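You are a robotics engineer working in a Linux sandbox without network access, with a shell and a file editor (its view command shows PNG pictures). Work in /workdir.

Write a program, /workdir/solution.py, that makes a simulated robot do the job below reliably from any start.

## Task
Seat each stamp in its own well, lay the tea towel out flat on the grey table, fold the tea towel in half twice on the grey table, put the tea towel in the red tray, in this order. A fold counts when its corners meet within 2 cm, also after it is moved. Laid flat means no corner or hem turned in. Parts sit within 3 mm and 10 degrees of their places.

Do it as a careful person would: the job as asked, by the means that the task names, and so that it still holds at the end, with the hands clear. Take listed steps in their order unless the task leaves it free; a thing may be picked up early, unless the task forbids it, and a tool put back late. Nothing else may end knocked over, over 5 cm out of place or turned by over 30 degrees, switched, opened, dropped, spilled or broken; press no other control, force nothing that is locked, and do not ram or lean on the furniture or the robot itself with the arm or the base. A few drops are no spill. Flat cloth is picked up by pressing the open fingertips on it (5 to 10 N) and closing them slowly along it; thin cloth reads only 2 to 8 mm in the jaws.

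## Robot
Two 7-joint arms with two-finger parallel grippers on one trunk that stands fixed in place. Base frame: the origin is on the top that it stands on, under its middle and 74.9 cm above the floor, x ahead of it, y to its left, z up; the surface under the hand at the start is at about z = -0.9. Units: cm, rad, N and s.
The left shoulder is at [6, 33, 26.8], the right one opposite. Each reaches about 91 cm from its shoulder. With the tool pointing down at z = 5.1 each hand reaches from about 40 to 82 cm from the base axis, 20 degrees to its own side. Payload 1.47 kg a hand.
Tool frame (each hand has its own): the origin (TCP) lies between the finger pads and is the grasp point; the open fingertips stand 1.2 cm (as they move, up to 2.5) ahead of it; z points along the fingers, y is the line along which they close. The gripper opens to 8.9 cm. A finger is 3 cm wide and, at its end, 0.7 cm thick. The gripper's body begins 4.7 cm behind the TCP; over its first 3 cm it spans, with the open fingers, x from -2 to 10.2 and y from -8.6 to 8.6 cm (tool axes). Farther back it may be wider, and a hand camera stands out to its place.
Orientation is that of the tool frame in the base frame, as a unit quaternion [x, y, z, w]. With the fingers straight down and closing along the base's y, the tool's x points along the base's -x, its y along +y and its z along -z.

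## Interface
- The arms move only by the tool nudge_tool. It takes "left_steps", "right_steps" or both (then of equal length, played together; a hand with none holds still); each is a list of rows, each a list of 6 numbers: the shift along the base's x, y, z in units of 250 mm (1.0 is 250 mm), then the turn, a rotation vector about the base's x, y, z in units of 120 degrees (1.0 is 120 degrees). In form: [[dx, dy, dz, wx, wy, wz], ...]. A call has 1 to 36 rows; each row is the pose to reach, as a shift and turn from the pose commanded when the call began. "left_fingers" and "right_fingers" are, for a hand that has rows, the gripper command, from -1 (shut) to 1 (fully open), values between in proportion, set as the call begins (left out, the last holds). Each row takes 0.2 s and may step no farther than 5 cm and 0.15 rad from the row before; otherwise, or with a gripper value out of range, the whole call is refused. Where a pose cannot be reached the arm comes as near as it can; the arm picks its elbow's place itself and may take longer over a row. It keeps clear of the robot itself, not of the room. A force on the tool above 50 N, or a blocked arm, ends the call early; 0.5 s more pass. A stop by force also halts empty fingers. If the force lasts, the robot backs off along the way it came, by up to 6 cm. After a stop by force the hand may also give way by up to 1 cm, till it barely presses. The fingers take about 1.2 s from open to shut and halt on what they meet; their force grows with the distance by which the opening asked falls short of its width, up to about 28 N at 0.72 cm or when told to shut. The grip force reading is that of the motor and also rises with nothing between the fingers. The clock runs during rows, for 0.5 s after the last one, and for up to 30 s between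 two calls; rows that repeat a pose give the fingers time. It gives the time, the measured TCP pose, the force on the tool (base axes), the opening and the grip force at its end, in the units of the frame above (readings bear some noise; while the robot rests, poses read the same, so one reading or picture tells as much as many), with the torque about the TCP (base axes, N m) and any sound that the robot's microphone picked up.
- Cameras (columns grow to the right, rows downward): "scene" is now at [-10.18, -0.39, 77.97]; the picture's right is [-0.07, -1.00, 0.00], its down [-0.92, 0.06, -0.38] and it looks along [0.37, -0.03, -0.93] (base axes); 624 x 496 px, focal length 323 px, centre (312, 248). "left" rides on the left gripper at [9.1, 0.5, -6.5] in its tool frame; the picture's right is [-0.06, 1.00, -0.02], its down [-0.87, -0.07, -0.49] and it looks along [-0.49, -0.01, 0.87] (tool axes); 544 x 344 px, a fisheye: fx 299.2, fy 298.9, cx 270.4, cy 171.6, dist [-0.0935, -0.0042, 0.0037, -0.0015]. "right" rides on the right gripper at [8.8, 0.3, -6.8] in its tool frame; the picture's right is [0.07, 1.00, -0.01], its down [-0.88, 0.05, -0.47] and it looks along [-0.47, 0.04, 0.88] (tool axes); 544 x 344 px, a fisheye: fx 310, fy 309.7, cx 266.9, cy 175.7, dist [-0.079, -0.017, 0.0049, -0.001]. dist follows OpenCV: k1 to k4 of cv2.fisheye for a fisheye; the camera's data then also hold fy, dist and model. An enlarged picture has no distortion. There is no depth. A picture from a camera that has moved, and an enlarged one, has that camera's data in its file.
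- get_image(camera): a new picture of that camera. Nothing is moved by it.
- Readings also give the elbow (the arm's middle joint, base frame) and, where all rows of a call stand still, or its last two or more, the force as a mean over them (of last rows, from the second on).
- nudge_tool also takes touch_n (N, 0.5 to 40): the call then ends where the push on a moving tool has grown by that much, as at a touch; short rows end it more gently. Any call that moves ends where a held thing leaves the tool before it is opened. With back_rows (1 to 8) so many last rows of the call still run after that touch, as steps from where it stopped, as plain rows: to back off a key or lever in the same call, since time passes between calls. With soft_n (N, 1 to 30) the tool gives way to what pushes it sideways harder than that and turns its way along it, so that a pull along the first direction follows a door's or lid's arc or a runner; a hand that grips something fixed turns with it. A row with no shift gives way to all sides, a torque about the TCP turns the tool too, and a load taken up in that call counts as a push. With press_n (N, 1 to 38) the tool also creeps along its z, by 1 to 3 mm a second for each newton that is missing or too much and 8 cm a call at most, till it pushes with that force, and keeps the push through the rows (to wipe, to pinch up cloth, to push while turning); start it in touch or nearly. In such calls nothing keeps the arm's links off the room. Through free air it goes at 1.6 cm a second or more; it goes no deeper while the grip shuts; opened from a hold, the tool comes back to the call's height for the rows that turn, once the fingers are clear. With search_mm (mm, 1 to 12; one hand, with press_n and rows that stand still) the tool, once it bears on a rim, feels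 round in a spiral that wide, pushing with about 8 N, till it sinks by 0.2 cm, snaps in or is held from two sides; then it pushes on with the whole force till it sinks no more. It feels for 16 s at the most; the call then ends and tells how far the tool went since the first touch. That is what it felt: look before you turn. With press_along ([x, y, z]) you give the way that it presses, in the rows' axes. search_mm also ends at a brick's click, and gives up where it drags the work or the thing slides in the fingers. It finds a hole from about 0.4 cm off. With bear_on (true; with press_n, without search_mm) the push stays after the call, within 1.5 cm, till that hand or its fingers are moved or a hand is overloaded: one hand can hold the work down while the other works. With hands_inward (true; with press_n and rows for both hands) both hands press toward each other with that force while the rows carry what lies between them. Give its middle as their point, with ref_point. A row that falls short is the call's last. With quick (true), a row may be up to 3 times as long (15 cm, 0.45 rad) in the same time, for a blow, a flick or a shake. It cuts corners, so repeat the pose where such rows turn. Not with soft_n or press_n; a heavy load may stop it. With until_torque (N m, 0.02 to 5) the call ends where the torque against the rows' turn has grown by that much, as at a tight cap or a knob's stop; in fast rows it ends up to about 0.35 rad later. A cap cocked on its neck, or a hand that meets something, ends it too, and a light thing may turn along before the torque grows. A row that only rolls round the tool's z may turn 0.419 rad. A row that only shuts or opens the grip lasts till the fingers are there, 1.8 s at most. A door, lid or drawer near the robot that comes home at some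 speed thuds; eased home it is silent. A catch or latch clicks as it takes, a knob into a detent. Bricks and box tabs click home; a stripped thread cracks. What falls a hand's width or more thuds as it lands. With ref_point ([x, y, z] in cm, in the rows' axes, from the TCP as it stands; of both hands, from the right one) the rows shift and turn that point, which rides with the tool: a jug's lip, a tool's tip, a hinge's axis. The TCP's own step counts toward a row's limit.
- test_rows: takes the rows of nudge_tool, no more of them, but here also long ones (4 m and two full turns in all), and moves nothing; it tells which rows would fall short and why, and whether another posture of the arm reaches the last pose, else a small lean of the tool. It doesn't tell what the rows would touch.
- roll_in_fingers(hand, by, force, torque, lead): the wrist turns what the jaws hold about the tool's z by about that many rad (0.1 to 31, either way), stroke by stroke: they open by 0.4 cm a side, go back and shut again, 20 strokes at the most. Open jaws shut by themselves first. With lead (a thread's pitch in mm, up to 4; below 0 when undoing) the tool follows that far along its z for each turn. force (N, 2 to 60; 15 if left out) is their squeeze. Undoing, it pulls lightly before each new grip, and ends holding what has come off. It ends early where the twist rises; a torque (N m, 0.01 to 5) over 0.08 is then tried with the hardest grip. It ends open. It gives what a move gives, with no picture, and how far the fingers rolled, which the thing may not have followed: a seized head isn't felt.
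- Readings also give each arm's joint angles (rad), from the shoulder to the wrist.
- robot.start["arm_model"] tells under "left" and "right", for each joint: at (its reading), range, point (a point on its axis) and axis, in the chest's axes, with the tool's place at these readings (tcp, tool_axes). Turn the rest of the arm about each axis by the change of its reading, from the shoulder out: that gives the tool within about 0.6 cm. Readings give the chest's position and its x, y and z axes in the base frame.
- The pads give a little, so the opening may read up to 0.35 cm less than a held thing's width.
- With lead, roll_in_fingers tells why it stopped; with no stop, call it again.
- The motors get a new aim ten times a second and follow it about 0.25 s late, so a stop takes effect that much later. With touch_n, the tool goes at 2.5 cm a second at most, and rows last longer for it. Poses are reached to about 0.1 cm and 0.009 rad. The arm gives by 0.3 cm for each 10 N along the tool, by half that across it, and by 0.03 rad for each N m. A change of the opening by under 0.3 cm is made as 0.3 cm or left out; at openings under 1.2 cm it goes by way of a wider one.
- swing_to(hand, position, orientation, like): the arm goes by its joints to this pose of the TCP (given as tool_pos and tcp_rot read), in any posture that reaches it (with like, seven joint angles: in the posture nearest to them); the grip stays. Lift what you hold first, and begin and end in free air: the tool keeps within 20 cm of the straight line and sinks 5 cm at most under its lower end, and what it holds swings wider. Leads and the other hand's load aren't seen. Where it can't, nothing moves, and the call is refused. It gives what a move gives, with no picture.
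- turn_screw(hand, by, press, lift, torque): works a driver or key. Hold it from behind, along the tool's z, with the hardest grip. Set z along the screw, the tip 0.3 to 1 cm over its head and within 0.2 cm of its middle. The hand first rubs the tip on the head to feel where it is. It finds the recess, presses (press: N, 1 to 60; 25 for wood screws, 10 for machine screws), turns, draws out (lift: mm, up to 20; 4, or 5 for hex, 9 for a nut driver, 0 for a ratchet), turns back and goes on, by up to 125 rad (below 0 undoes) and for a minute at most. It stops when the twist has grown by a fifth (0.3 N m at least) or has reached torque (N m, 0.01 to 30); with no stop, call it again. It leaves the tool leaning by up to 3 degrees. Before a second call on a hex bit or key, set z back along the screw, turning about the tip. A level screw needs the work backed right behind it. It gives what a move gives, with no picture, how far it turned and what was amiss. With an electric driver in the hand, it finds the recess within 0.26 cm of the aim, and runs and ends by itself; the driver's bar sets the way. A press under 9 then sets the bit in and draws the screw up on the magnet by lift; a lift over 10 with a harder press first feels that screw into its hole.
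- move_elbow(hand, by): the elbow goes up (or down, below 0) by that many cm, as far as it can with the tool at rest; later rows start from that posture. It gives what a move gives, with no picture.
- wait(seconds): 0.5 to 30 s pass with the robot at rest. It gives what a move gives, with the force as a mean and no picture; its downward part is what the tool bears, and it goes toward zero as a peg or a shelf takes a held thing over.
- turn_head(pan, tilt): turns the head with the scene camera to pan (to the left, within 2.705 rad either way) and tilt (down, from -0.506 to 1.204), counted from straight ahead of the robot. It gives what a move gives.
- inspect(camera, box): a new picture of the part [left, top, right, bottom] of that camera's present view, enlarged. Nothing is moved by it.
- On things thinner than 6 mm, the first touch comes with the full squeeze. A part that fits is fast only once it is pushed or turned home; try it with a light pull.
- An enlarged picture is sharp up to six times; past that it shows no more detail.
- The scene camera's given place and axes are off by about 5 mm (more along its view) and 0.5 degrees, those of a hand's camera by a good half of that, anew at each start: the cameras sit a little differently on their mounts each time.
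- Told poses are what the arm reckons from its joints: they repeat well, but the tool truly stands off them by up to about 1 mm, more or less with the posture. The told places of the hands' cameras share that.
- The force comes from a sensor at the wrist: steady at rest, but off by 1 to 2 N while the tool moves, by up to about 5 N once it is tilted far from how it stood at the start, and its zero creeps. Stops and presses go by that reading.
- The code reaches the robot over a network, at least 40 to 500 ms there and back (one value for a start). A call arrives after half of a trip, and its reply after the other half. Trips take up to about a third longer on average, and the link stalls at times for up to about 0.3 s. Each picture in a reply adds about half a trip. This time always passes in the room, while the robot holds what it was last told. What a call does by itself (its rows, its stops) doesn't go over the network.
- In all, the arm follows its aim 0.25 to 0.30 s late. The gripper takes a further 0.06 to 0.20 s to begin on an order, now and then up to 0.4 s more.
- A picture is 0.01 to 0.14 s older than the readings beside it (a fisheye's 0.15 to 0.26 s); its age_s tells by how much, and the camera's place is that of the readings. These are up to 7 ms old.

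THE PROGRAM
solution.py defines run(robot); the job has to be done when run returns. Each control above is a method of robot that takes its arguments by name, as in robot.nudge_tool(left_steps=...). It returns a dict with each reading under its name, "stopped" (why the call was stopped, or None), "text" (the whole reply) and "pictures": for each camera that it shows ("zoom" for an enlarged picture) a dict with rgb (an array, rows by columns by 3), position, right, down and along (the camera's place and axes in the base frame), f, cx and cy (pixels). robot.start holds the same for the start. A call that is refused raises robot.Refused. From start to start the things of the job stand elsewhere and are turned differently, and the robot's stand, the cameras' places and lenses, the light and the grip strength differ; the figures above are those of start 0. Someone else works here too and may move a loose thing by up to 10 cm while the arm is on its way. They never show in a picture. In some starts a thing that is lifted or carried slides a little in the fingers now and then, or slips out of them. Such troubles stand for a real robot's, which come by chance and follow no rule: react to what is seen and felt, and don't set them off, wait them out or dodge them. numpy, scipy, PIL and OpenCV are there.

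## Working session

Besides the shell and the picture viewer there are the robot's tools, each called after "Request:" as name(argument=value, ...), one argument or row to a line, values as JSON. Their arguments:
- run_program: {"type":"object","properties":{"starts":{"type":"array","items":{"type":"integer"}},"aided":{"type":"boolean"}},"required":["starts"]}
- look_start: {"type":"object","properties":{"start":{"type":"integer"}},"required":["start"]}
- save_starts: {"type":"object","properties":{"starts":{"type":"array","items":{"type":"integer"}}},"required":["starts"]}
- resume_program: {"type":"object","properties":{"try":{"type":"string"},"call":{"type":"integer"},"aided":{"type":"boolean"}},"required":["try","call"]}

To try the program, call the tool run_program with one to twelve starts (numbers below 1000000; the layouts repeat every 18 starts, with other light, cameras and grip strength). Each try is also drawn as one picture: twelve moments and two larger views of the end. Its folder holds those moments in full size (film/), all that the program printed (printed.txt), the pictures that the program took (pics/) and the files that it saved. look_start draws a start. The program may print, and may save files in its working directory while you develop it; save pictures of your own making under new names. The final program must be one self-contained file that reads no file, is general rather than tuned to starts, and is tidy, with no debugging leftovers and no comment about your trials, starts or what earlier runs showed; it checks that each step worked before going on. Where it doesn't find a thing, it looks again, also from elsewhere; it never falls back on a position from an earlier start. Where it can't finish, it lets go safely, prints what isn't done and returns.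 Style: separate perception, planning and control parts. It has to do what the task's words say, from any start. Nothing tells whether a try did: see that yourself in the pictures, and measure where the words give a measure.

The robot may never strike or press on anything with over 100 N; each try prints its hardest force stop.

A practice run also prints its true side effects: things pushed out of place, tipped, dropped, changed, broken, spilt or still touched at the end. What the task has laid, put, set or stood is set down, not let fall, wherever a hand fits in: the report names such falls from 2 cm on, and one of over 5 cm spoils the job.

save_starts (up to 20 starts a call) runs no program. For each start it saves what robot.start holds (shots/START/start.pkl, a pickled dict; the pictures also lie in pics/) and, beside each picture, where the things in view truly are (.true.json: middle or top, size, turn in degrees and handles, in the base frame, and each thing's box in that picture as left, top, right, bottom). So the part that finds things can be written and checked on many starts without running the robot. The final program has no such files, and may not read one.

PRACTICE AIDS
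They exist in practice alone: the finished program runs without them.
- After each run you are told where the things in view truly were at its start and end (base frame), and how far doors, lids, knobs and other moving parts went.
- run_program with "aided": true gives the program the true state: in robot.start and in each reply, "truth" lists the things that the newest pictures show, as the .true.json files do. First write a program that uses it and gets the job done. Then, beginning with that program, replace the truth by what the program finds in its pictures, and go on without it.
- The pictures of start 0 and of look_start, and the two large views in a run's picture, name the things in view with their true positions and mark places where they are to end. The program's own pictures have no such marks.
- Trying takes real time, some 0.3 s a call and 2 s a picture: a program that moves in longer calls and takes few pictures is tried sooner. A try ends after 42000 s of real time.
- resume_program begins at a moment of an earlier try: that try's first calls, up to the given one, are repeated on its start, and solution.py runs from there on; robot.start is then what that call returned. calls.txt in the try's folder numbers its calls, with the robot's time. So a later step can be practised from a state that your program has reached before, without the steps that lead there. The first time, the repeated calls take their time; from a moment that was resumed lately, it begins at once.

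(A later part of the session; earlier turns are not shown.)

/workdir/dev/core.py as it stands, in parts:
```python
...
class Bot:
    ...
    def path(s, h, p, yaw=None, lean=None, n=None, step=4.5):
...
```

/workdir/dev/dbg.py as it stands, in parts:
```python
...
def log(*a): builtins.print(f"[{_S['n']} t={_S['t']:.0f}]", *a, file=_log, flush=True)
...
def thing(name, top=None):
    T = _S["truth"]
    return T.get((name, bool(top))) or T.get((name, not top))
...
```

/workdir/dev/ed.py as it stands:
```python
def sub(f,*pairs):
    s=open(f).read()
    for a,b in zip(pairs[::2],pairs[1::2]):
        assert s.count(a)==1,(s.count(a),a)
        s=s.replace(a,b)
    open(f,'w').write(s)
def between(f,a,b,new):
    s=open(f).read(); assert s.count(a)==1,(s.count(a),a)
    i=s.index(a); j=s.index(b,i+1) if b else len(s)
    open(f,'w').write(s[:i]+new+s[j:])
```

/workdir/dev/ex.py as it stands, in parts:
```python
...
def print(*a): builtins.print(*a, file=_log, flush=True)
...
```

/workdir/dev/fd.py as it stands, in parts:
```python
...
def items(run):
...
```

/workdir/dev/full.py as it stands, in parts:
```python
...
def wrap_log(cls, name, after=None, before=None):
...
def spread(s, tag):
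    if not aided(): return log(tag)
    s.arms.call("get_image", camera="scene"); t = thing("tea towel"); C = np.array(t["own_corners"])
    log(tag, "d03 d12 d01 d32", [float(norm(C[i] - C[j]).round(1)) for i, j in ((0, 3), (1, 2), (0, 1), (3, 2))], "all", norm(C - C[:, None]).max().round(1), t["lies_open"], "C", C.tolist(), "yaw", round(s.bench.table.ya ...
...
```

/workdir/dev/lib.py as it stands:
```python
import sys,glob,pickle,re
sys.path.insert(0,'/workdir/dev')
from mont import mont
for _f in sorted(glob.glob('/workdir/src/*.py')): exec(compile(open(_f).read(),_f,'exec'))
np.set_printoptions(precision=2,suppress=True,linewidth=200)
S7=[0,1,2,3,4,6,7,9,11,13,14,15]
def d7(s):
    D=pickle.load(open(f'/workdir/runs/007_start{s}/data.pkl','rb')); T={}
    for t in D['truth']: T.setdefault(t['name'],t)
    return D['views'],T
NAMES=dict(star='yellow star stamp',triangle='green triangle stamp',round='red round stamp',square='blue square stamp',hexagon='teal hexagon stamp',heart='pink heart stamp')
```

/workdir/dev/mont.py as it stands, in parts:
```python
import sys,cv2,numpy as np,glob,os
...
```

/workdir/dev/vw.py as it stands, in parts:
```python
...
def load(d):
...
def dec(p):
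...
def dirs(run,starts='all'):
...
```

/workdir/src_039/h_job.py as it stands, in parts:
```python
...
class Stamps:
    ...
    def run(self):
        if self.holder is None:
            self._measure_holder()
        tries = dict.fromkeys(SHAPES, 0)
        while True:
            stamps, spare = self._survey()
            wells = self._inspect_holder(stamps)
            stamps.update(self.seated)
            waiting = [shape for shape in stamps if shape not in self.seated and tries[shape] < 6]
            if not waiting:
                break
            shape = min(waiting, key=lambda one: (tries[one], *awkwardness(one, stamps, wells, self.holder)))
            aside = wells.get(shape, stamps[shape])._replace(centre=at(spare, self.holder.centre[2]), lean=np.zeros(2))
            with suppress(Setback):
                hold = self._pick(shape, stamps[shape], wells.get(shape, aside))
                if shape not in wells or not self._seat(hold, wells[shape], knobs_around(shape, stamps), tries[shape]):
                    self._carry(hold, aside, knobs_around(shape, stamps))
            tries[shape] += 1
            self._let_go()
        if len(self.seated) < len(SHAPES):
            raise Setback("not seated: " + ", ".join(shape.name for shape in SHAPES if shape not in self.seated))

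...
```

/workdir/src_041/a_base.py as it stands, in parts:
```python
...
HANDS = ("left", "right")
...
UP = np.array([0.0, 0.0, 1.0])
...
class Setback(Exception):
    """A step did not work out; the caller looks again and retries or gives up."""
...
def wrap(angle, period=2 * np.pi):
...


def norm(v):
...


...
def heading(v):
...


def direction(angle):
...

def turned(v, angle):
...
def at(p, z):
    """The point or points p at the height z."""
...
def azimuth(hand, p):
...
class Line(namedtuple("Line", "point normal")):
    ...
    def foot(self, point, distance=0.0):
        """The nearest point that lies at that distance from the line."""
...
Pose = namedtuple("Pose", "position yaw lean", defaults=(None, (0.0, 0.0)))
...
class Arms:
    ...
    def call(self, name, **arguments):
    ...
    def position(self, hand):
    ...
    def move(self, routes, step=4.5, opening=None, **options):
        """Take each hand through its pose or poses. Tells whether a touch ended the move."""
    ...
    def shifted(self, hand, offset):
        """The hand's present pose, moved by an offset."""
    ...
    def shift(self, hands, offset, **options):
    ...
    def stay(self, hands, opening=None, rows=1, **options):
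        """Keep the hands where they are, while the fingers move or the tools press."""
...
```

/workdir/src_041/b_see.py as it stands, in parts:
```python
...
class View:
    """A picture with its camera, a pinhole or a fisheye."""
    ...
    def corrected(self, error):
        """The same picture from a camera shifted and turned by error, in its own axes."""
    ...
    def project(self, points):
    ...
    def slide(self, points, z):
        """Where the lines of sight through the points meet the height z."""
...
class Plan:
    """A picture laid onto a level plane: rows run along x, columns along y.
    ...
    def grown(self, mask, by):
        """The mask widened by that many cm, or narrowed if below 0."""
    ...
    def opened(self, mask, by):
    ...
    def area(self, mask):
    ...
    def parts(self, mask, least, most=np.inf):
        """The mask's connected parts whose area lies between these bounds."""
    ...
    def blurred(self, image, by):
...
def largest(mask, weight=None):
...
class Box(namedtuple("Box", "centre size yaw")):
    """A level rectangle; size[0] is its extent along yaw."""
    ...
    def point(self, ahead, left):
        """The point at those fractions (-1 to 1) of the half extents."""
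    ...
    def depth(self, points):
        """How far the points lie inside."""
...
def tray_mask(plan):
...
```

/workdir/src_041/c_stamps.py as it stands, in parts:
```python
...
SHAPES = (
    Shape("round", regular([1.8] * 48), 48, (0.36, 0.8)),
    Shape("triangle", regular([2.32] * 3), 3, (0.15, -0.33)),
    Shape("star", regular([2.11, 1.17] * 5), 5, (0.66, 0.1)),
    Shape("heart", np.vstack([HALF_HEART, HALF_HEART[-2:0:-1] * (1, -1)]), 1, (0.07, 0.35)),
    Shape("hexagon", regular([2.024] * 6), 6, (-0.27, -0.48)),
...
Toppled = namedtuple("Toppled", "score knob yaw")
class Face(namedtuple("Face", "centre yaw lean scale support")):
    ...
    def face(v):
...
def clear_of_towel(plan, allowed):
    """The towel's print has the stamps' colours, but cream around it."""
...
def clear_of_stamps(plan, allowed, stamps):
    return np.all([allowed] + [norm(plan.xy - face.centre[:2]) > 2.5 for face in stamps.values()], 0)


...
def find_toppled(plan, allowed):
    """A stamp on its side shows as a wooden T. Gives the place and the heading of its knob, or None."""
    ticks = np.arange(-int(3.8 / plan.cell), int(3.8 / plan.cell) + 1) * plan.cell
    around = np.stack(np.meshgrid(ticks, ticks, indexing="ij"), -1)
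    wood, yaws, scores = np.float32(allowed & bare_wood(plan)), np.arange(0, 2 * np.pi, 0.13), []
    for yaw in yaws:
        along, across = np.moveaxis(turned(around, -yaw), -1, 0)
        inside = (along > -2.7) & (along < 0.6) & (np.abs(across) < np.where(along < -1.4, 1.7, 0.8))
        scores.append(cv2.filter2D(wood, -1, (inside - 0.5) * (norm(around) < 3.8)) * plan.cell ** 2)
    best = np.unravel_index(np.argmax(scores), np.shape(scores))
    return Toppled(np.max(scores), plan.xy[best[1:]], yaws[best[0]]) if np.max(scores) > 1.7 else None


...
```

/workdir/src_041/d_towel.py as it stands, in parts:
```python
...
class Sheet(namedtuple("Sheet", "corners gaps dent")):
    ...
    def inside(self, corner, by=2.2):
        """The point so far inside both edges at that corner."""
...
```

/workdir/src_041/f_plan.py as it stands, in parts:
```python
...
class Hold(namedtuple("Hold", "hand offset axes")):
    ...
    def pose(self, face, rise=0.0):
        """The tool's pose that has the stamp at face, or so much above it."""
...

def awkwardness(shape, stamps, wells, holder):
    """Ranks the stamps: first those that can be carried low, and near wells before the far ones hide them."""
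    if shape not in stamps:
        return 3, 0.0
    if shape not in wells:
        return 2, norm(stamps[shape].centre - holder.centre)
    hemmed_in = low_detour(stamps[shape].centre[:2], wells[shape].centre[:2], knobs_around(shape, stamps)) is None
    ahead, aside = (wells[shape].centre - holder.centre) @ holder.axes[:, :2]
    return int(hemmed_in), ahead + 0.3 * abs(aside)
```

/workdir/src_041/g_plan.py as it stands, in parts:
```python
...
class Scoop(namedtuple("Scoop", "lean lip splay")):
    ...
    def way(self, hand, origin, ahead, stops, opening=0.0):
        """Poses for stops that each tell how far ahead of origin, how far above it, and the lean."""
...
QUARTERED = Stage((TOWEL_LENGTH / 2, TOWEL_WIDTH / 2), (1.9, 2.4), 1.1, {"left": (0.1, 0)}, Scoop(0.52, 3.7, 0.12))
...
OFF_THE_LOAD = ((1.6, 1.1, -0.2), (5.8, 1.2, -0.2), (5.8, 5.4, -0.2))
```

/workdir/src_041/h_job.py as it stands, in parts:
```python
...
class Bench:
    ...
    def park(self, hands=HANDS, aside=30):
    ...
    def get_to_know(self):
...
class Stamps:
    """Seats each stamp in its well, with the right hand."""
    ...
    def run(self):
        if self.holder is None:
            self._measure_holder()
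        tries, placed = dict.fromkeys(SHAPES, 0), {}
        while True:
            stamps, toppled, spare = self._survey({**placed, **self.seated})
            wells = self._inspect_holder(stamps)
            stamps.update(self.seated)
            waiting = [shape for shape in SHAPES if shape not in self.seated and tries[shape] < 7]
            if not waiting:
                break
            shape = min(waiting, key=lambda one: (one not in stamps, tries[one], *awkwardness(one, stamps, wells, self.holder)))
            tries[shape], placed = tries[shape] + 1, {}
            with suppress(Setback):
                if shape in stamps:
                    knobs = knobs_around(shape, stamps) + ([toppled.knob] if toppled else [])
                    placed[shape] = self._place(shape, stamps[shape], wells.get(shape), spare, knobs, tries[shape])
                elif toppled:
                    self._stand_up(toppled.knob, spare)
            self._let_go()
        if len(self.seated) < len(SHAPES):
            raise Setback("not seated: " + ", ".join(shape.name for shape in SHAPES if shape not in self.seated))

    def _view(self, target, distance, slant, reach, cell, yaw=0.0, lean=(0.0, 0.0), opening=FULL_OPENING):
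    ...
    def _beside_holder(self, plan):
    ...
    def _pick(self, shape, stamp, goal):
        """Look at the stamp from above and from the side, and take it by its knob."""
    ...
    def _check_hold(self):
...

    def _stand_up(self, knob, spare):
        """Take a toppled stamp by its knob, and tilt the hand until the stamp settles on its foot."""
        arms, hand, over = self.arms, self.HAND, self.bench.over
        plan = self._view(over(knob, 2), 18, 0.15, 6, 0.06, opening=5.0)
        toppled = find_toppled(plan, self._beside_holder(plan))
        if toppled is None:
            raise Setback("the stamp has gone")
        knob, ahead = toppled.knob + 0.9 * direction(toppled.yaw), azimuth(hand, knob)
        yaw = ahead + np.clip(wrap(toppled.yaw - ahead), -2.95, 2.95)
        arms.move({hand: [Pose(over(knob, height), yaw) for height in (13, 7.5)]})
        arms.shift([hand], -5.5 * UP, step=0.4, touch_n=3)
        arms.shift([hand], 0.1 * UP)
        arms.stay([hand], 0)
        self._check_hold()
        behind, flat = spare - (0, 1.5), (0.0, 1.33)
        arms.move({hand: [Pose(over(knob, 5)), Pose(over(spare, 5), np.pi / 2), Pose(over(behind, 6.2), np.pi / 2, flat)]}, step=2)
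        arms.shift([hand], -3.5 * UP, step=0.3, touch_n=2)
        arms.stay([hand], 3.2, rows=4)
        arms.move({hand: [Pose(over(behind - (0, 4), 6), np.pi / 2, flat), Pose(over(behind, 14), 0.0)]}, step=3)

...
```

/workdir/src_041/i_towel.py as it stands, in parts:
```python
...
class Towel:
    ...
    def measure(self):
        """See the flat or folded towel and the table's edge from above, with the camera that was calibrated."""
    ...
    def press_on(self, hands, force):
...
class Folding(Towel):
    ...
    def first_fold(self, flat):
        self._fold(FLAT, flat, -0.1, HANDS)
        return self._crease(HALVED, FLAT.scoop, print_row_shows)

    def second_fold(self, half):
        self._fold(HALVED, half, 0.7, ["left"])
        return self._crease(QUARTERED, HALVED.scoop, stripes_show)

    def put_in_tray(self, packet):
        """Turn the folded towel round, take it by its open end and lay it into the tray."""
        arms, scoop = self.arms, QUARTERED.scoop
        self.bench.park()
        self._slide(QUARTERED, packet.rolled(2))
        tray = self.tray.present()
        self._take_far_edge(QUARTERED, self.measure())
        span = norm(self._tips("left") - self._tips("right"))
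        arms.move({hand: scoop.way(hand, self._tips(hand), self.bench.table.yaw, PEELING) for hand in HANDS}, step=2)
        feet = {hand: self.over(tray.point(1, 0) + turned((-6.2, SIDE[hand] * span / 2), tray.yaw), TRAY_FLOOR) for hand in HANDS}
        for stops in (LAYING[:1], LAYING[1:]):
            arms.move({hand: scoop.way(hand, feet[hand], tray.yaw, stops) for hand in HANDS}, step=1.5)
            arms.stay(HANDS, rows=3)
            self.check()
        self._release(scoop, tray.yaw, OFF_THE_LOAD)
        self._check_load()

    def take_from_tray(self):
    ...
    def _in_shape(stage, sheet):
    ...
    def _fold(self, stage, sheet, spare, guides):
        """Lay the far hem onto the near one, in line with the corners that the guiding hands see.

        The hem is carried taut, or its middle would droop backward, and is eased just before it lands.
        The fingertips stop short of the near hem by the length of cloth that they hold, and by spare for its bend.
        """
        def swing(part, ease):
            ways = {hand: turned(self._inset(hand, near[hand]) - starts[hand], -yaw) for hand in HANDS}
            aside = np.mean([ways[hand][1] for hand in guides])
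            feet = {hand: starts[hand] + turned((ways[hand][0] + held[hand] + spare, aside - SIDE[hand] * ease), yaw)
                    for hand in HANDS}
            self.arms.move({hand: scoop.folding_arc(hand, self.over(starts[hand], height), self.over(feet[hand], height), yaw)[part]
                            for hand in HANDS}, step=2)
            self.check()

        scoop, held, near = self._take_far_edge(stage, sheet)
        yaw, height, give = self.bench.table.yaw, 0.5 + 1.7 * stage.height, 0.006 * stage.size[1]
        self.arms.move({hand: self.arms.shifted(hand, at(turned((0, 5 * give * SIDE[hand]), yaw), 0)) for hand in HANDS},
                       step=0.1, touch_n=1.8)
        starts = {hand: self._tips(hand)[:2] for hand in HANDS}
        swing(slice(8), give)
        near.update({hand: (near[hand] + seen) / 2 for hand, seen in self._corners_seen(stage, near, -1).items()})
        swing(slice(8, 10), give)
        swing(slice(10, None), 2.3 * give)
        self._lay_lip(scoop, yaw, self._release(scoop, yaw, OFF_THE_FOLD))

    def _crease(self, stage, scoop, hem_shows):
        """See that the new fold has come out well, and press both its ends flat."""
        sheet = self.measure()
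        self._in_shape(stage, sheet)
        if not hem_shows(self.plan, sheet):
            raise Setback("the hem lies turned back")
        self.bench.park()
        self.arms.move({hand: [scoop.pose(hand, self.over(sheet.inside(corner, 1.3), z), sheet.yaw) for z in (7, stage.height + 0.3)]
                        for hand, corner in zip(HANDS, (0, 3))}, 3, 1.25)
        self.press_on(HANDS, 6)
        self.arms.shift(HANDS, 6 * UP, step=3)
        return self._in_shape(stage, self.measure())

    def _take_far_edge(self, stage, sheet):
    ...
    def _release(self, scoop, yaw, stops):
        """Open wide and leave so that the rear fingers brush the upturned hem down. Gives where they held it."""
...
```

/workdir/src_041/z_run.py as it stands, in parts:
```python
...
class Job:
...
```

View /workdir/out/m.png

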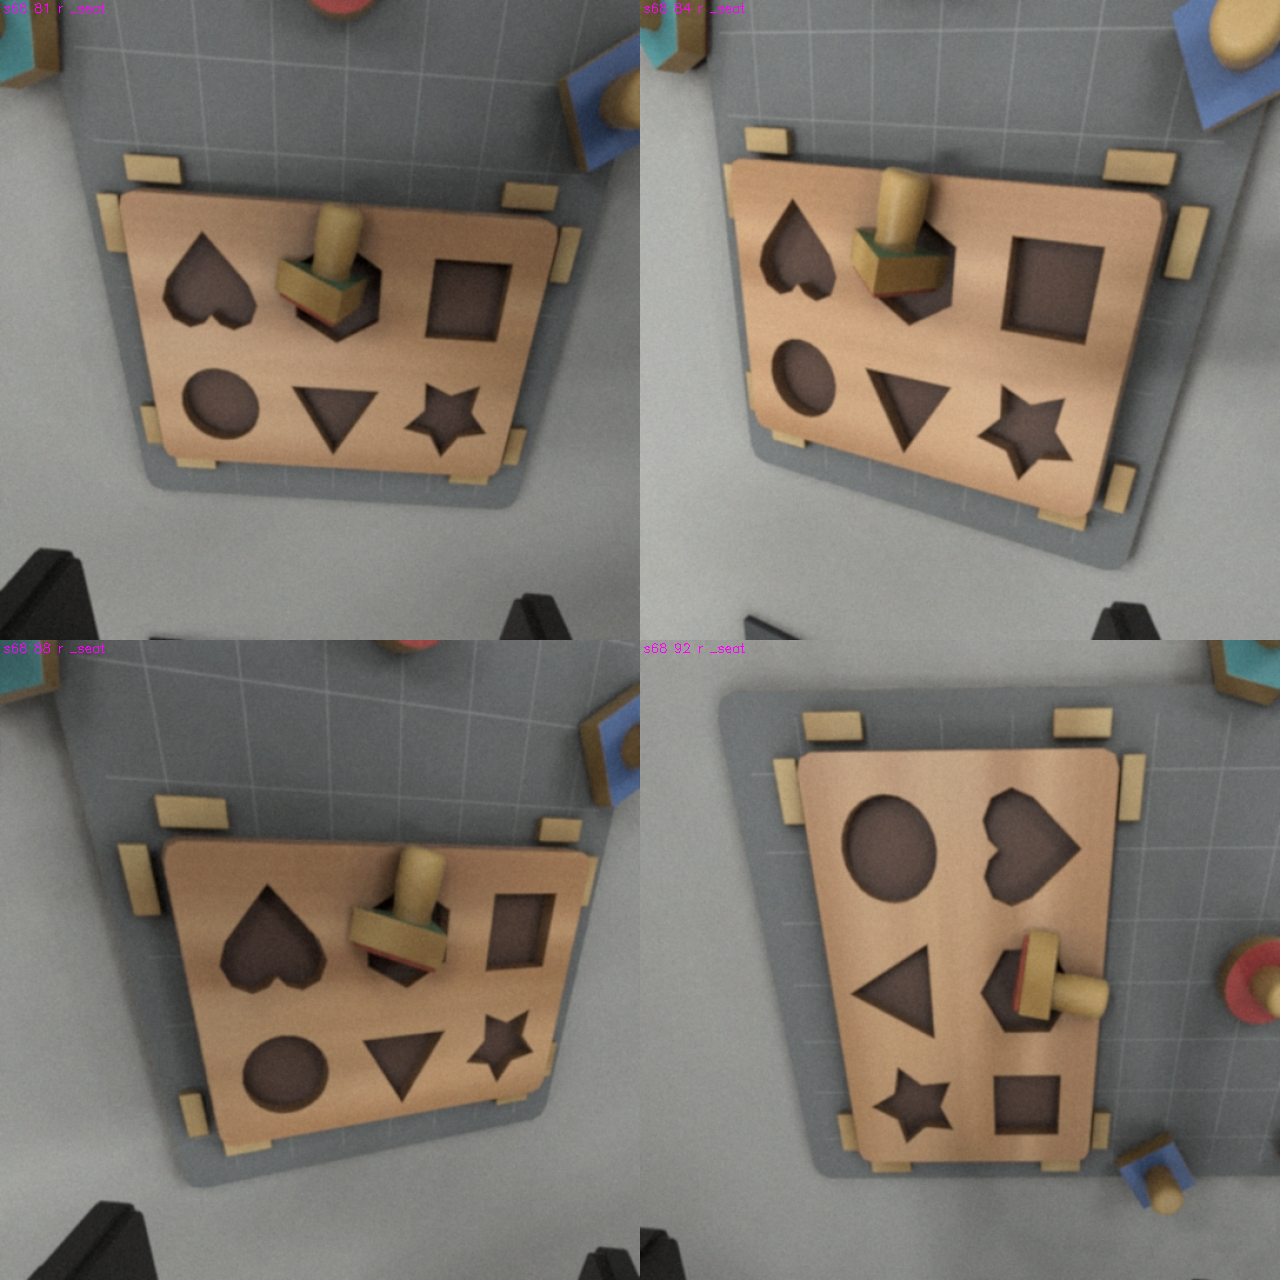

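```bash
cd /workdir; cat dev/t34.py; cat > dev/t41.py <<'E'
import sys; sys.path.insert(0,'dev')
from lib import *
import vw,os
for run in sys.argv[1:]:
  for D in vw.dirs(run):
    t,b,z,err,greys=pickle.load(open(D+'/state.pkl','rb')); V=vw.load(D); out=[]
    p=[p for p in V if '_inspect_holder' in p['stack']][0]; h=p['truth']['wooden stamp holder']
    pl=Plan(View(vw.dec(p)).corrected(err['right']),at(h['centre'],h['foot_top_z'][1]),5,0.05,greys['right'],False)
    m=pl.seen&(pl.light>0.8*np.percentile(pl.light,80)); H=np.array([np.median(pl.yellow[m]),np.median(pl.red[m])]); sd=np.std(pl.blurred(pl.yellow-2*pl.red,0.06)[pl.grown(m,-0.2)])
    for p in [p for p in V if '_pick' in p['stack'] and '_view' in p['stack']][:6]:
        v=View(vw.dec(p)).corrected(err['right'])
        s=min((p['truth'][n] for n in NAMES.values()),key=lambda s:norm(v.project(np.array(s['centre']))-np.array(v.rgb.shape[1::-1])/2))
        pl=Plan(v,np.array(s['centre'])+(0,0,1.0),0.4,0.02,greys['right'],False); out.append([np.median(pl.yellow),np.median(pl.red)])
    out=np.array(out); print(run,D.split('start')[1],'H',H,'K',np.median(out,0),'hue diff',(out-H)@(1,-2),'sd %.3f'%sd)
E
python3 dev/t41.py 39 40 41
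```

```text
"""regression: seated stamps in holder views, stamps in wide views"""
import sys; sys.path.insert(0,'dev')
from lib import *
import vw,itertools
only=sys.argv[2].split(',') if len(sys.argv)>2 else list(NAMES)
for run in sys.argv[1].split(','):
  for d in vw.dirs(run):
    V=[p for p in vw.load(d) if p['cam']=='right' and p['n']<330]
    try: st=pickle.load(open(d+'/state.pkl','rb')); err=st[3]['right']; grey=st[4]['right']
    except Exception: err=None
    wide=[p for p in V if '_wide_views' in p['stack']]
    if err is None:
        p=wide[0]; grey=Plan(View(vw.dec(p)),np.array(p['truth']['grey project board']['centre']),np.array([19,23]),0.1).grey
    h=V[3]['truth']['wooden stamp holder']; S=[]
    for p in [p for p in V if p['tag']=='_measure_holder' and '_wide_views' not in p['stack'] and '_measure_holder' in p['stack']][:6] or [p for p in V if '_measure_holder' in p['stack'] and '_wide_views' not in p['stack']][-6:]:
        pl=Plan(View(vw.dec(p)),at(h['centre'],1.6),10.5,0.04,grey,False); S.append((pl.view,find_wells(pl)))
    err,places,mis=calibrate(S); holder=holder_face(places,S,err)
    def true_face(p,shape):
        t=p['truth'][NAMES[shape.name]]; return at(t['centre'],t['foot_top_z'][0]+1.25*t['size'][2]/3.8)
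    out=[]
    for k,G in itertools.groupby(V,lambda p:'_inspect_holder' in p['stack']):
        G=list(G)
        if not k or len(G)<2: continue
        h=G[0]['truth']['wooden stamp holder']; H=holder._replace(centre=at(h['centre'],holder.centre[2]),yaw=np.radians(h['yaw']-90))
        for shape in SHAPES:
            c=true_face(G[0],shape)
            if shape.name not in only or norm(c[:2]-places[shape][:2])>1.5: continue
            sg=[];res='X'
            for i,p in enumerate(G):
                sg+=filter(None,[sight_stamp(Plan(View(vw.dec(p)).corrected(err),at(c,holder.centre[2]+0.53),3.5,0.03,grey,False),shape)])
                f=locate_stamp(shape,sg,holder.scale)
                if f and sits_in_well(f,H): res=f"{i+1}:{((f.centre-H.centre)@H.up/H.scale-0.53):.2f}/{f.support:.1f}"; break
                if f: res=f"X{len(G)}({((f.centre-H.centre)@H.up/H.scale-0.53):.2f},{norm(f.lean):.2f})"
            out.append(shape.name[:2]+res)
    miss=[]
    for p in []:
        v=View(vw.dec(p)).corrected(err); b=p['truth']['grey project board']['centre']
        pl=Plan(v,at(b,1.6)+(3,0,0),np.array([19,23]),0.1,grey)
        F=find_stamps(pl,pl.xy[...,0]<62,holder.scale)
        for shape in SHAPES:
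            c=true_face(p,shape)
            if shape in F and norm(F[shape].centre[:2]-c[:2])>1.5: miss.append(f"{p['n']}:{shape.name}!{F[shape].centre[:2].round()}")
            elif shape not in F and v.shows(c,25) and abs(c[0]-b[0]-3)<17: miss.append(f"{p['n']}:{shape.name}")
    print(d[5:],' '.join(out),'| wide',miss,flush=True)
39 36 H [0.43 0.19] K [0.54 0.15] hue diff [0.21 0.15 0.17 0.2  0.18 0.19] sd 0.019
39 37 H [0.38 0.23] K [0.51 0.26] hue diff [0.07 0.06 0.06 0.07 0.07 0.06] sd 0.013
39 39 H [0.42 0.2 ] K [0.41 0.21] hue diff [-0.02 -0.02 -0.04 -0.02 -0.02 -0.04] sd 0.017
39 41 H [0.48 0.15] K [0.51 0.24] hue diff [-0.14 -0.15 -0.15 -0.15 -0.16 -0.18] sd 0.016
39 43 H [0.58 0.2 ] K [0.61 0.18] hue diff [0.03 0.05 0.04 0.08 0.07 0.08] sd 0.031
39 44 H [0.41 0.15] K [0.34 0.19] hue diff [-0.16 -0.17 -0.16 -0.17 -0.17 -0.17] sd 0.016
39 45 H [0.52 0.23] K [0.67 0.18] hue diff [0.23 0.27 0.24 0.28 0.28 0.24] sd 0.023
39 46 H [0.5  0.19] K [0.42 0.2 ] hue diff [-0.13 -0.12 -0.14 -0.1  -0.13 -0.11] sd 0.026
39 47 H [0.44 0.23] K [0.34 0.2 ] hue diff [-0.06 -0.04 -0.06 -0.06 -0.05 -0.08] sd 0.018
39 48 H [0.37 0.22] K [0.42 0.24] hue diff [0.02 0.01 0.03 0.04 0.02 0.02] sd 0.017
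39 50 H [0.53 0.17] K [0.41 0.23] hue diff [-0.22 -0.25 -0.23 -0.23 -0.24 -0.24] sd 0.024
39 51 H [0.36 0.13] K [0.5  0.18] hue diff [0.04 0.04 0.04 0.01 0.06 0.06] sd 0.013
40 44 H [0.41 0.15] K [0.34 0.19] hue diff [-0.16 -0.17 -0.17 -0.17 -0.18 -0.17] sd 0.016
40 50 H [0.53 0.17] K [0.4  0.23] hue diff [-0.25 -0.25 -0.23 -0.24 -0.3  -0.23] sd 0.023
40 54 H [0.43 0.19] K [0.42 0.28] hue diff [-0.2  -0.18 -0.18 -0.18 -0.19 -0.17] sd 0.014
40 55 H [0.51 0.2 ] K [0.56 0.17] hue diff [0.13 0.11 0.11 0.15 0.13 0.13] sd 0.025
40 56 H [0.4  0.19] K [0.46 0.23] hue diff [ 0.79  0.   -0.01  0.01 -0.01 -0.02] sd 0.015
40 57 H [0.42 0.21] K [0.35 0.2 ] hue diff [-0.04 -0.05 -0.04 -0.07 -0.04 -0.05] sd 0.013
40 58 H [0.38 0.14] K [0.54 0.2 ] hue diff [0.08 0.02 0.01 0.02 0.06 0.07] sd 0.015
40 59 H [0.36 0.19] K [0.41 0.13] hue diff [0.18 0.17 0.21 0.2  0.18 0.19] sd 0.015
40 60 H [0.43 0.12] K [0.48 0.16] hue diff [-0.23 -0.03 -0.05 -0.04 -0.05 -0.03] sd 0.019
40 61 H [0.41 0.19] K [0.4  0.16] hue diff [0.06 0.05 0.06 0.08 0.09 0.06] sd 0.018
40 62 H [0.49 0.21] K [0.51 0.22] hue diff [ 0.01 -0.01 -0.    0.    0.04 -0.  ] sd 0.020
40 63 H [0.46 0.19] K [0.62 0.21] hue diff [0.09 0.08 0.14 0.14 0.1  0.11] sd 0.026
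41 25 H [0.45 0.22] K [0.5  0.16] hue diff [0.14 0.16 0.15 0.18 0.17 0.18] sd 0.017
41 29 H [0.38 0.25] K [0.47 0.23] hue diff [0.14 0.13 0.14 0.13 0.13 0.12] sd 0.013
41 41 H [0.48 0.15] K [0.51 0.24] hue diff [-0.14 -0.14 -0.15 -0.15 -0.16 -0.18] sd 0.016
41 47 H [0.45 0.23] K [0.34 0.2 ] hue diff [-0.06 -0.06 -0.04 -0.06 -0.05 -0.08] sd 0.018
41 64 H [0.48 0.16] K [0.57 0.17] hue diff [0.05 0.07 0.09 0.09 0.07 0.08] sd 0.024
41 65 H [0.42 0.22] K [0.38 0.16] hue diff [0.09 0.13 0.08 0.09 0.11 0.1 ] sd 0.014
41 66 H [0.45 0.2 ] K [0.39 0.14] hue diff [0.06 0.07 0.05 0.07 0.05 0.07] sd 0.014
41 67 H [0.38 0.21] K [0.53 0.16] hue diff [0.24 0.25 0.26 0.23 0.23 0.26] sd 0.012
41 68 H [0.33 0.22] K [0.44 0.17] hue diff [0.23 0.18 0.2  0.19 0.22 0.21] sd 0.015
41 69 H [0.34 0.17] K [0.46 0.18] hue diff [0.09 0.08 0.09 0.06 0.09 0.09] sd 0.012
41 70 H [0.41 0.14] K [0.35 0.22] hue diff [-0.22 -0.23 -0.23 -0.25 -0.23 -0.26] sd 0.027
41 71 H [0.31 0.19] K [0.37 0.16] hue diff [0.11 0.12 0.11 0.09 0.09 0.11] sd 0.013
```

```bash
cd /workdir; python3 dev/vw.py 40 50,54,57,58,60,61,62,63 '_stand_up' 4 380 0; python3 - <<'E'
import sys; sys.path.insert(0,'dev')
from lib import *
import vw
for D in vw.dirs(40,'50,54,57,58,60,61,62,63')+vw.dirs(41,'68'):
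    V=vw.load(D); p=[p for p in V if '_stand_up' in p['stack'] or (p['n']==92 and '68' in D)][0]
    print(D[-2:],[(n[:3],p['truth'][N].get('tilt')) for n,N in NAMES.items() if p['truth'][N].get('tilt',0)>40])
E
```

```text
6
50 [('hea', 108)]
54 [('hea', 103)]
57 [('tri', 92)]
58 [('hex', 112)]Traceback (most recent call last):
  File "<stdin>", line 5, in <module>
IndexError: list index out of range
```

View /workdir/out/m.png

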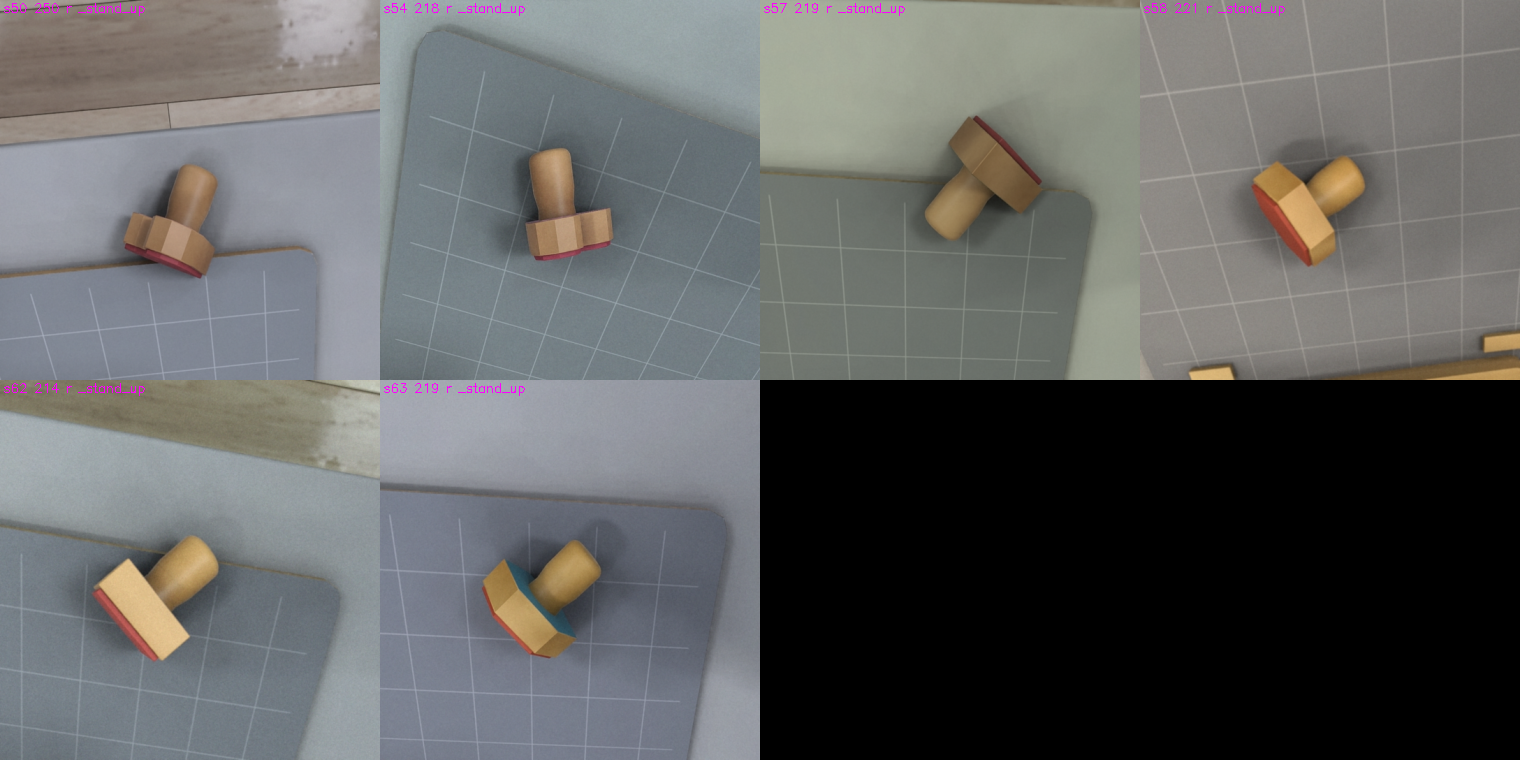

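```bash
cd /workdir; cat > dev/t42.py <<'E'
"""red pads in wide views: largest true / false patch per survey"""
import sys; sys.path.insert(0,'dev')
from lib import *
import vw,os,itertools
from multiprocessing import Pool
def one(D):
    t,b,z,err,greys=pickle.load(open(D+'/state.pkl','rb')); V=[p for p in vw.load(D) if p['cam']=='right']; out=[]; false=[]
    for k,G in itertools.groupby(V,lambda p:'_survey' in p['stack']):
        G=list(G)
        if not k or len(out)>=3: continue
        T=[G[-1]['truth'][n] for n in NAMES.values()]; top=[s for s in T if s.get('tilt',0)>50]; row=[]
        for p in G:
            v=View(vw.dec(p)).corrected(err['right']); c=v.slide(v.position+np.r_[(np.array(v.rgb.shape[1::-1])/2-v.centre)/v.focal,1]@v.axes,z+2)
            c=at(np.array(p['readings']['right_tool_pos'])-(3.7,0,0),z+2)
            pl=Plan(v,c,23,0.1,greys['right'],True); ok=clear_of_towel(pl,Box(*t).depth(pl.xy)>-1)&~pl.grown(tray_mask(pl),2)
            for s in T:
                if s not in top and ('red' in s['name'] or 'pink' in s['name']): ok&=norm(pl.xy-s['centre'][:2])>2.7
            a=0
            for part in pl.parts(pl.opened(ok&pl.seen&(pl.red>float(sys.argv[1])),0.1),0.1):
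                m=pl.xy[part].mean(0)
                if any(norm(m-s['centre'][:2])<3.5 for s in top): a=max(a,pl.area(part)); col=np.median(pl.yellow[part]),np.median(pl.red[part])
                else: false.append((round(pl.area(part),1),p['n'],m.round().tolist()))
            row.append(a)
        if top and top[0]['centre'][2]>-5: out.append(' '.join('%.1f'%a for a in row)+(' c%.2f,%.2f'%col if max(row) else ''))
    return f"{D[5:]} {out} F{len(false)} {[(float(a),n,m) for a,n,m in sorted(false)[-2:]]}"
if __name__=='__main__':
    for l in Pool(6).imap(one,[D for r in sys.argv[2:] for D in vw.dirs(r)]):
        if '[] F0' not in l: print(l)
E
nproc; python3 dev/t42.py 0.5 39 40 41
```

```text
2
039_start39 ['1.7 2.8 4.7 0.0 0.2 0.0 0.0 0.0 c0.35,0.55', '1.7 2.9 4.6 0.0 0.2 0.0 0.0 0.0 c0.34,0.57', '1.7 2.8 4.7 0.0 0.1 0.0 0.0 0.0 c0.35,0.56'] F0 []
040_start44 ['0.0 0.0 0.0 0.0 0.0 0.0 0.0 0.0'] F25 [(2.3, 308, [40.0, 11.0]), (2.3, 340, [40.0, 10.0])]
040_start50 ['2.7 5.0 0.0 0.5 1.9 0.0 0.0 0.0 c0.31,0.70', '2.1 4.5 0.0 0.8 1.1 0.0 0.0 0.0 c0.31,0.65'] F0 []
040_start54 ['0.0 1.4 2.7 0.0 0.0 0.0 0.0 0.0 c0.23,0.81'] F2 [(2.5, 199, [35.0, 8.0]), (22.2, 205, [35.0, 9.0])]
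040_start55 ['3.7 5.7 0.0 0.2 3.1 0.0 0.0 c0.74,0.68'] F0 []
040_start56 ['1.0 3.3 4.6 3.9 0.0 1.2 c0.40,0.80'] F1 [(0.2, 206, [30.0, -7.0])]
040_start57 ['0.0 0.0 0.0 0.0 1.5 0.0 0.0 0.0 c0.27,0.62'] F0 []
040_start58 ['1.1 2.4 3.2 4.9 0.0 0.0 0.5 0.0 c0.55,0.59', '1.0 2.4 3.2 4.8 0.0 0.0 0.5 0.0 c0.55,0.60', '0.6 2.1 3.0 4.2 0.0 0.5 0.5 0.0 c0.58,0.62'] F0 []
040_start59 ['0.0 0.0 0.0 1.0 0.0 0.0 0.0 0.0 c0.54,0.54', '1.7 2.2 2.0 0.1 0.0 0.0 0.0 0.0 c0.53,0.52', '1.8 2.2 2.0 0.2 0.0 0.0 0.0 0.0 c0.55,0.53'] F0 []
040_start62 ['2.6 5.4 1.1 0.0 0.0 0.0 0.0 0.0 c0.50,0.80', '2.6 5.3 1.8 0.0 0.0 0.0 0.0 0.0 c0.50,0.81', '3.6 6.2 0.4 0.0 1.7 0.0 0.0 0.0 c0.47,0.70'] F6 [(9.4, 201, [44.0, 10.0]), (9.4, 239, [44.0, 10.0])]
040_start63 ['0.0 0.0 0.9 1.3 0.0 0.0 0.0 0.0 c0.64,0.64', '0.0 0.0 0.8 1.4 0.0 0.0 0.0 0.0 c0.64,0.66', '0.0 0.0 0.8 1.5 0.0 0.0 0.0 0.0 c0.65,0.67'] F0 []
041_start68 ['0.0 0.0 0.0 0.0 0.0 0.0 0.0 0.0', '0.0 0.0 0.0 0.0 0.0 0.0 0.0 0.0', '0.0 0.0 0.0 0.0 0.0 0.0 0.0 0.0'] F0 []
```

```bash
cd /workdir; python3 - <<'E'
import sys; sys.path.insert(0,'dev')
from ed import *
sub('src/c_stamps.py','''    return np.all([allowed] + [norm(plan.xy - face.centre[:2]) > 2.5 for face in stamps.values()], 0)
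''','''    return np.all([allowed] + [norm(plan.xy - plan.view.slide(face.centre, plan.z)[:2]) > 2.5 for face in stamps.values()], 0)
''','''    """A stamp on its side shows as a wooden T. Gives the place and the heading of its knob, or None."""''',
'''    """On grey ground a stamp on its side shows as a wooden T. Gives its knob's end and heading, or None."""''',
'''    best = np.unravel_index(np.argmax(scores), np.shape(scores))
    return Toppled(np.max(scores), plan.xy[best[1:]], yaws[best[0]]) if np.max(scores) > 1.7 else None
''','''    i, *cell = np.unravel_index(np.argmax(scores), np.shape(scores))
    return Toppled(np.max(scores), plan.xy[tuple(cell)] + 0.7 * direction(yaws[i]), yaws[i]) if np.max(scores) > 1.7 else None


def find_rubber(plans, stamps):
    """The same on wood, from views all round: the farther behind it a camera is, the more of its red rubber it sees."""
    areas, middles, slopes = [], [], []
    for plan in plans:
        red = clear_of_stamps(plan, clear_of_towel(plan, plan.seen), stamps) & (plan.red > 0.42)
        cells = plan.xy[largest(plan.opened(red, 0.08))]
        areas.append(len(cells) * plan.cell ** 2)
        middles.append(cells.sum(0) / max(len(cells), 1))
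    if sum(areas) < 1.5:
        return None
    rubber, weights = np.average(middles, 0, np.square(areas)), np.sqrt(np.add(areas, 0.2))
    slopes = np.array([(at(rubber, plan.z) - plan.view.position) / (plan.view.position[2] - plan.z) for plan in plans])
    yaw = heading(np.linalg.lstsq(slopes * weights[:, None], areas * weights, rcond=None)[0])
    return Toppled(sum(areas), rubber + 3.5 * direction(yaw), yaw)
''','areas, middles, slopes = [], [], []','areas, middles = [], []')
sub('src/f_plan.py','''    """Ranks the stamps: first those that can be carried low, and near wells before the far ones hide them."""
    if shape not in stamps:
        return 3, 0.0''','''    """Ranks the stamps: first a toppled one, then those that can be carried low, and near wells before far ones."""
    if shape not in stamps:
        return -1, 0.0''')
sub('src/h_job.py','(one not in stamps, tries[one], ','(tries[one], ','''                elif toppled:
                    self._stand_up(toppled.knob, spare)
''','''                else:
                    self._stand_up(self._find_toppled(toppled, stamps, tries[shape]), spare)
''')
between('src/h_job.py','    def _stand_up(','        arms.shift([hand], -3.5','''    def _find_toppled(self, glimpse, stamps, tries):
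        """Look closely for a stamp on its side: where one was glimpsed beside the holder, or else on the holder."""
        toppled = None
        if glimpse:
            plan = self._view(self.bench.over(glimpse.knob - 1.5 * direction(glimpse.yaw), 2), 18, 0.15, 6, 0.06)
            toppled = find_toppled(plan, clear_of_stamps(plan, self._beside_holder(plan), stamps))
        yaws = np.linspace(-2.5, 2.5, 6) + 0.25 * (tries % 3 - 1)
        toppled = toppled or find_rubber([self._view(self.holder.centre + 1.3 * UP, 26, 0.6, 11, 0.06, yaw) for yaw in yaws], stamps)
        if toppled is None:
            raise Setback("a stamp is not in sight")
        return toppled

    def _stand_up(self, toppled, spare):
        """Take a toppled stamp by its knob, and tilt the hand until the stamp settles on its foot."""
        arms, hand, over = self.arms, self.HAND, self.bench.over
        ahead = azimuth(hand, toppled.knob)
        yaw = ahead + np.clip(wrap(toppled.yaw - ahead), -2.95, 2.95)
        arms.move({hand: [Pose(over(toppled.knob, height), yaw) for height in (14, 9)]}, opening=3.8)
        arms.shift([hand], -7 * UP, step=0.4, touch_n=3)
        arms.shift([hand], 0.1 * UP)
        arms.stay([hand], 0)
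        self._check_hold()
        behind, flat = spare - (0, 1.5), (0.0, 1.33)
        arms.move({hand: [Pose(over(toppled.knob, 9)), Pose(over(spare, 9), np.pi / 2), Pose(over(behind, 7), np.pi / 2, flat)]}, step=2)
''')
sub('src/h_job.py','-3.5 * UP, step=0.3, touch_n=2','-4.3 * UP, step=0.3, touch_n=2')
sub('src/i_towel.py','FLAT, flat, -0.1,','FLAT, flat, -0.3,','HALVED, half, 0.7,','HALVED, half, 0.05,','2.3 * give','1.6 * give',
'''        self._release(scoop, tray.yaw, OFF_THE_LOAD)
''','''        self._release(scoop, tray.yaw, OFF_THE_LOAD)
        self._pat(scoop, tray.yaw, {hand: feet[hand] + at(1.5 * direction(tray.yaw), QUARTERED.height) for hand in HANDS})
''','''        self.arms.move({hand: [scoop.pose(hand, self.over(sheet.inside(corner, 1.3), z), sheet.yaw) for z in (7, stage.height + 0.3)]
                        for hand, corner in zip(HANDS, (0, 3))}, 3, 1.25)
        self.press_on(HANDS, 6)
        self.arms.shift(HANDS, 6 * UP, step=3)
        return self._in_shape(stage, self.measure())
''','''        self._pat(scoop, sheet.yaw, {hand: self.over(sheet.inside(corner, 1.3), stage.height) for hand, corner in zip(HANDS, (0, 3))})
        return self._in_shape(stage, self.measure())

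    def _pat(self, scoop, yaw, points):
        self.arms.move({hand: scoop.way(hand, points[hand], yaw, ((0, 6, 0), (0, 0.3, 0))) for hand in HANDS}, 3, 1.25)
        self.press_on(HANDS, 6)
        self.arms.shift(HANDS, 6 * UP, step=3)
''')
E
cat > dev/e24.py <<'E'
# stamps only; one stamp is laid on its side on purpose, mostly on the holder
def run(robot):
    try:
        job = Job(robot); b, S = job.bench, job.stamps
        k = int(np.asarray(robot.start["pictures"]["scene"]["rgb"], np.int64).sum() % 1009); rng = np.random.default_rng(k)
        victim = SHAPES[k % 6]; final_yaw = rng.uniform(-3, 3); on_holder = rng.random() < 0.7; after = rng.integers(0, 4) if on_holder else 5
        log("VICTIM", victim.name, round(final_yaw, 1), on_holder, after)
        aw, place0, state = awkwardness, Stamps._place, []
        globals()["awkwardness"] = lambda shape, *a: (9 if len(S.seated) < after else -9, 0) if shape is victim and not state else aw(shape, *a)
        def place(self, shape, stamp, well, spare, knobs, tries):
            if shape is not victim or state: return place0(self, shape, stamp, well, spare, knobs, tries)
            state.append(1); arms, over, hand = self.arms, b.over, "right"
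            self._pick(shape, stamp, stamp._replace(lean=np.zeros(2)))
            arms.move({hand: [arms.shifted(hand, 5 * UP), Pose(over(spare, 10), np.pi / 2), Pose(over(spare - (0, 3), 6), np.pi / 2, (0, 1.3))]}, step=2)
            arms.shift([hand], -3.0 * UP, step=0.3, touch_n=2)
            arms.stay([hand], 4.5, rows=4)
            arms.move({hand: [arms.shifted(hand, 5 * UP), Pose(over(spare, 14), 0.0)]}, step=3)
            plan = self._view(over(spare, 2), 18, 0.15, 6, 0.06, opening=4.5)
            t = find_toppled(plan, self._beside_holder(plan)); log("T0", t, thing(NAMES[shape.name]))
            if t:
                arms.move({hand: [Pose(over(t.knob, h), t.yaw) for h in (13, 7.5)]})
                arms.shift([hand], -5.5 * UP, step=0.4, touch_n=3); arms.shift([hand], 0.1 * UP); arms.stay([hand], 0)
                goal = self.holder.centre[:2] + turned((3 if after else rng.uniform(-3, 3), rng.uniform(-5, 5)), self.holder.yaw) if on_holder else b.board.point(0.45, rng.uniform(-0.5, 0.5))
                goal = goal + 2 * direction(final_yaw); az = azimuth(hand, goal)
                arms.move({hand: [Pose(over(t.knob, 9)), Pose(over(goal, 9), az + np.clip(wrap(final_yaw - az), -2.95, 2.95))]}, step=2)
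                arms.shift([hand], -7 * UP, step=0.4, touch_n=3); arms.stay([hand], 3.0); arms.shift([hand], 5 * UP)
            raise Toppling()
        class Toppling(Exception): pass
        Stamps._place = place
        def tl(): t = thing(NAMES[victim.name]); return t["centre"], t.get("tilt"), t["yaw"]
        wrap_log(Stamps, "_stand_up", lambda s, r, *a: (s.arms.call("get_image", camera="scene"), log("STOOD", tl())), lambda s, t, spare: log("STAND", round(float(t.score), 1), t.knob, round(float(wrap(t.yaw)), 2), spare, tl()))
        b.get_to_know()
        with suppress(Toppling): S.run()
        S.run(); b.park(); log("END")
    except Exception as e: log("END", repr(e), traceback.format_exc()[-700:])
E
sh dev/b.sh dev/full.py dev/e24.py
```

```text
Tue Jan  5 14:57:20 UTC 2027
```

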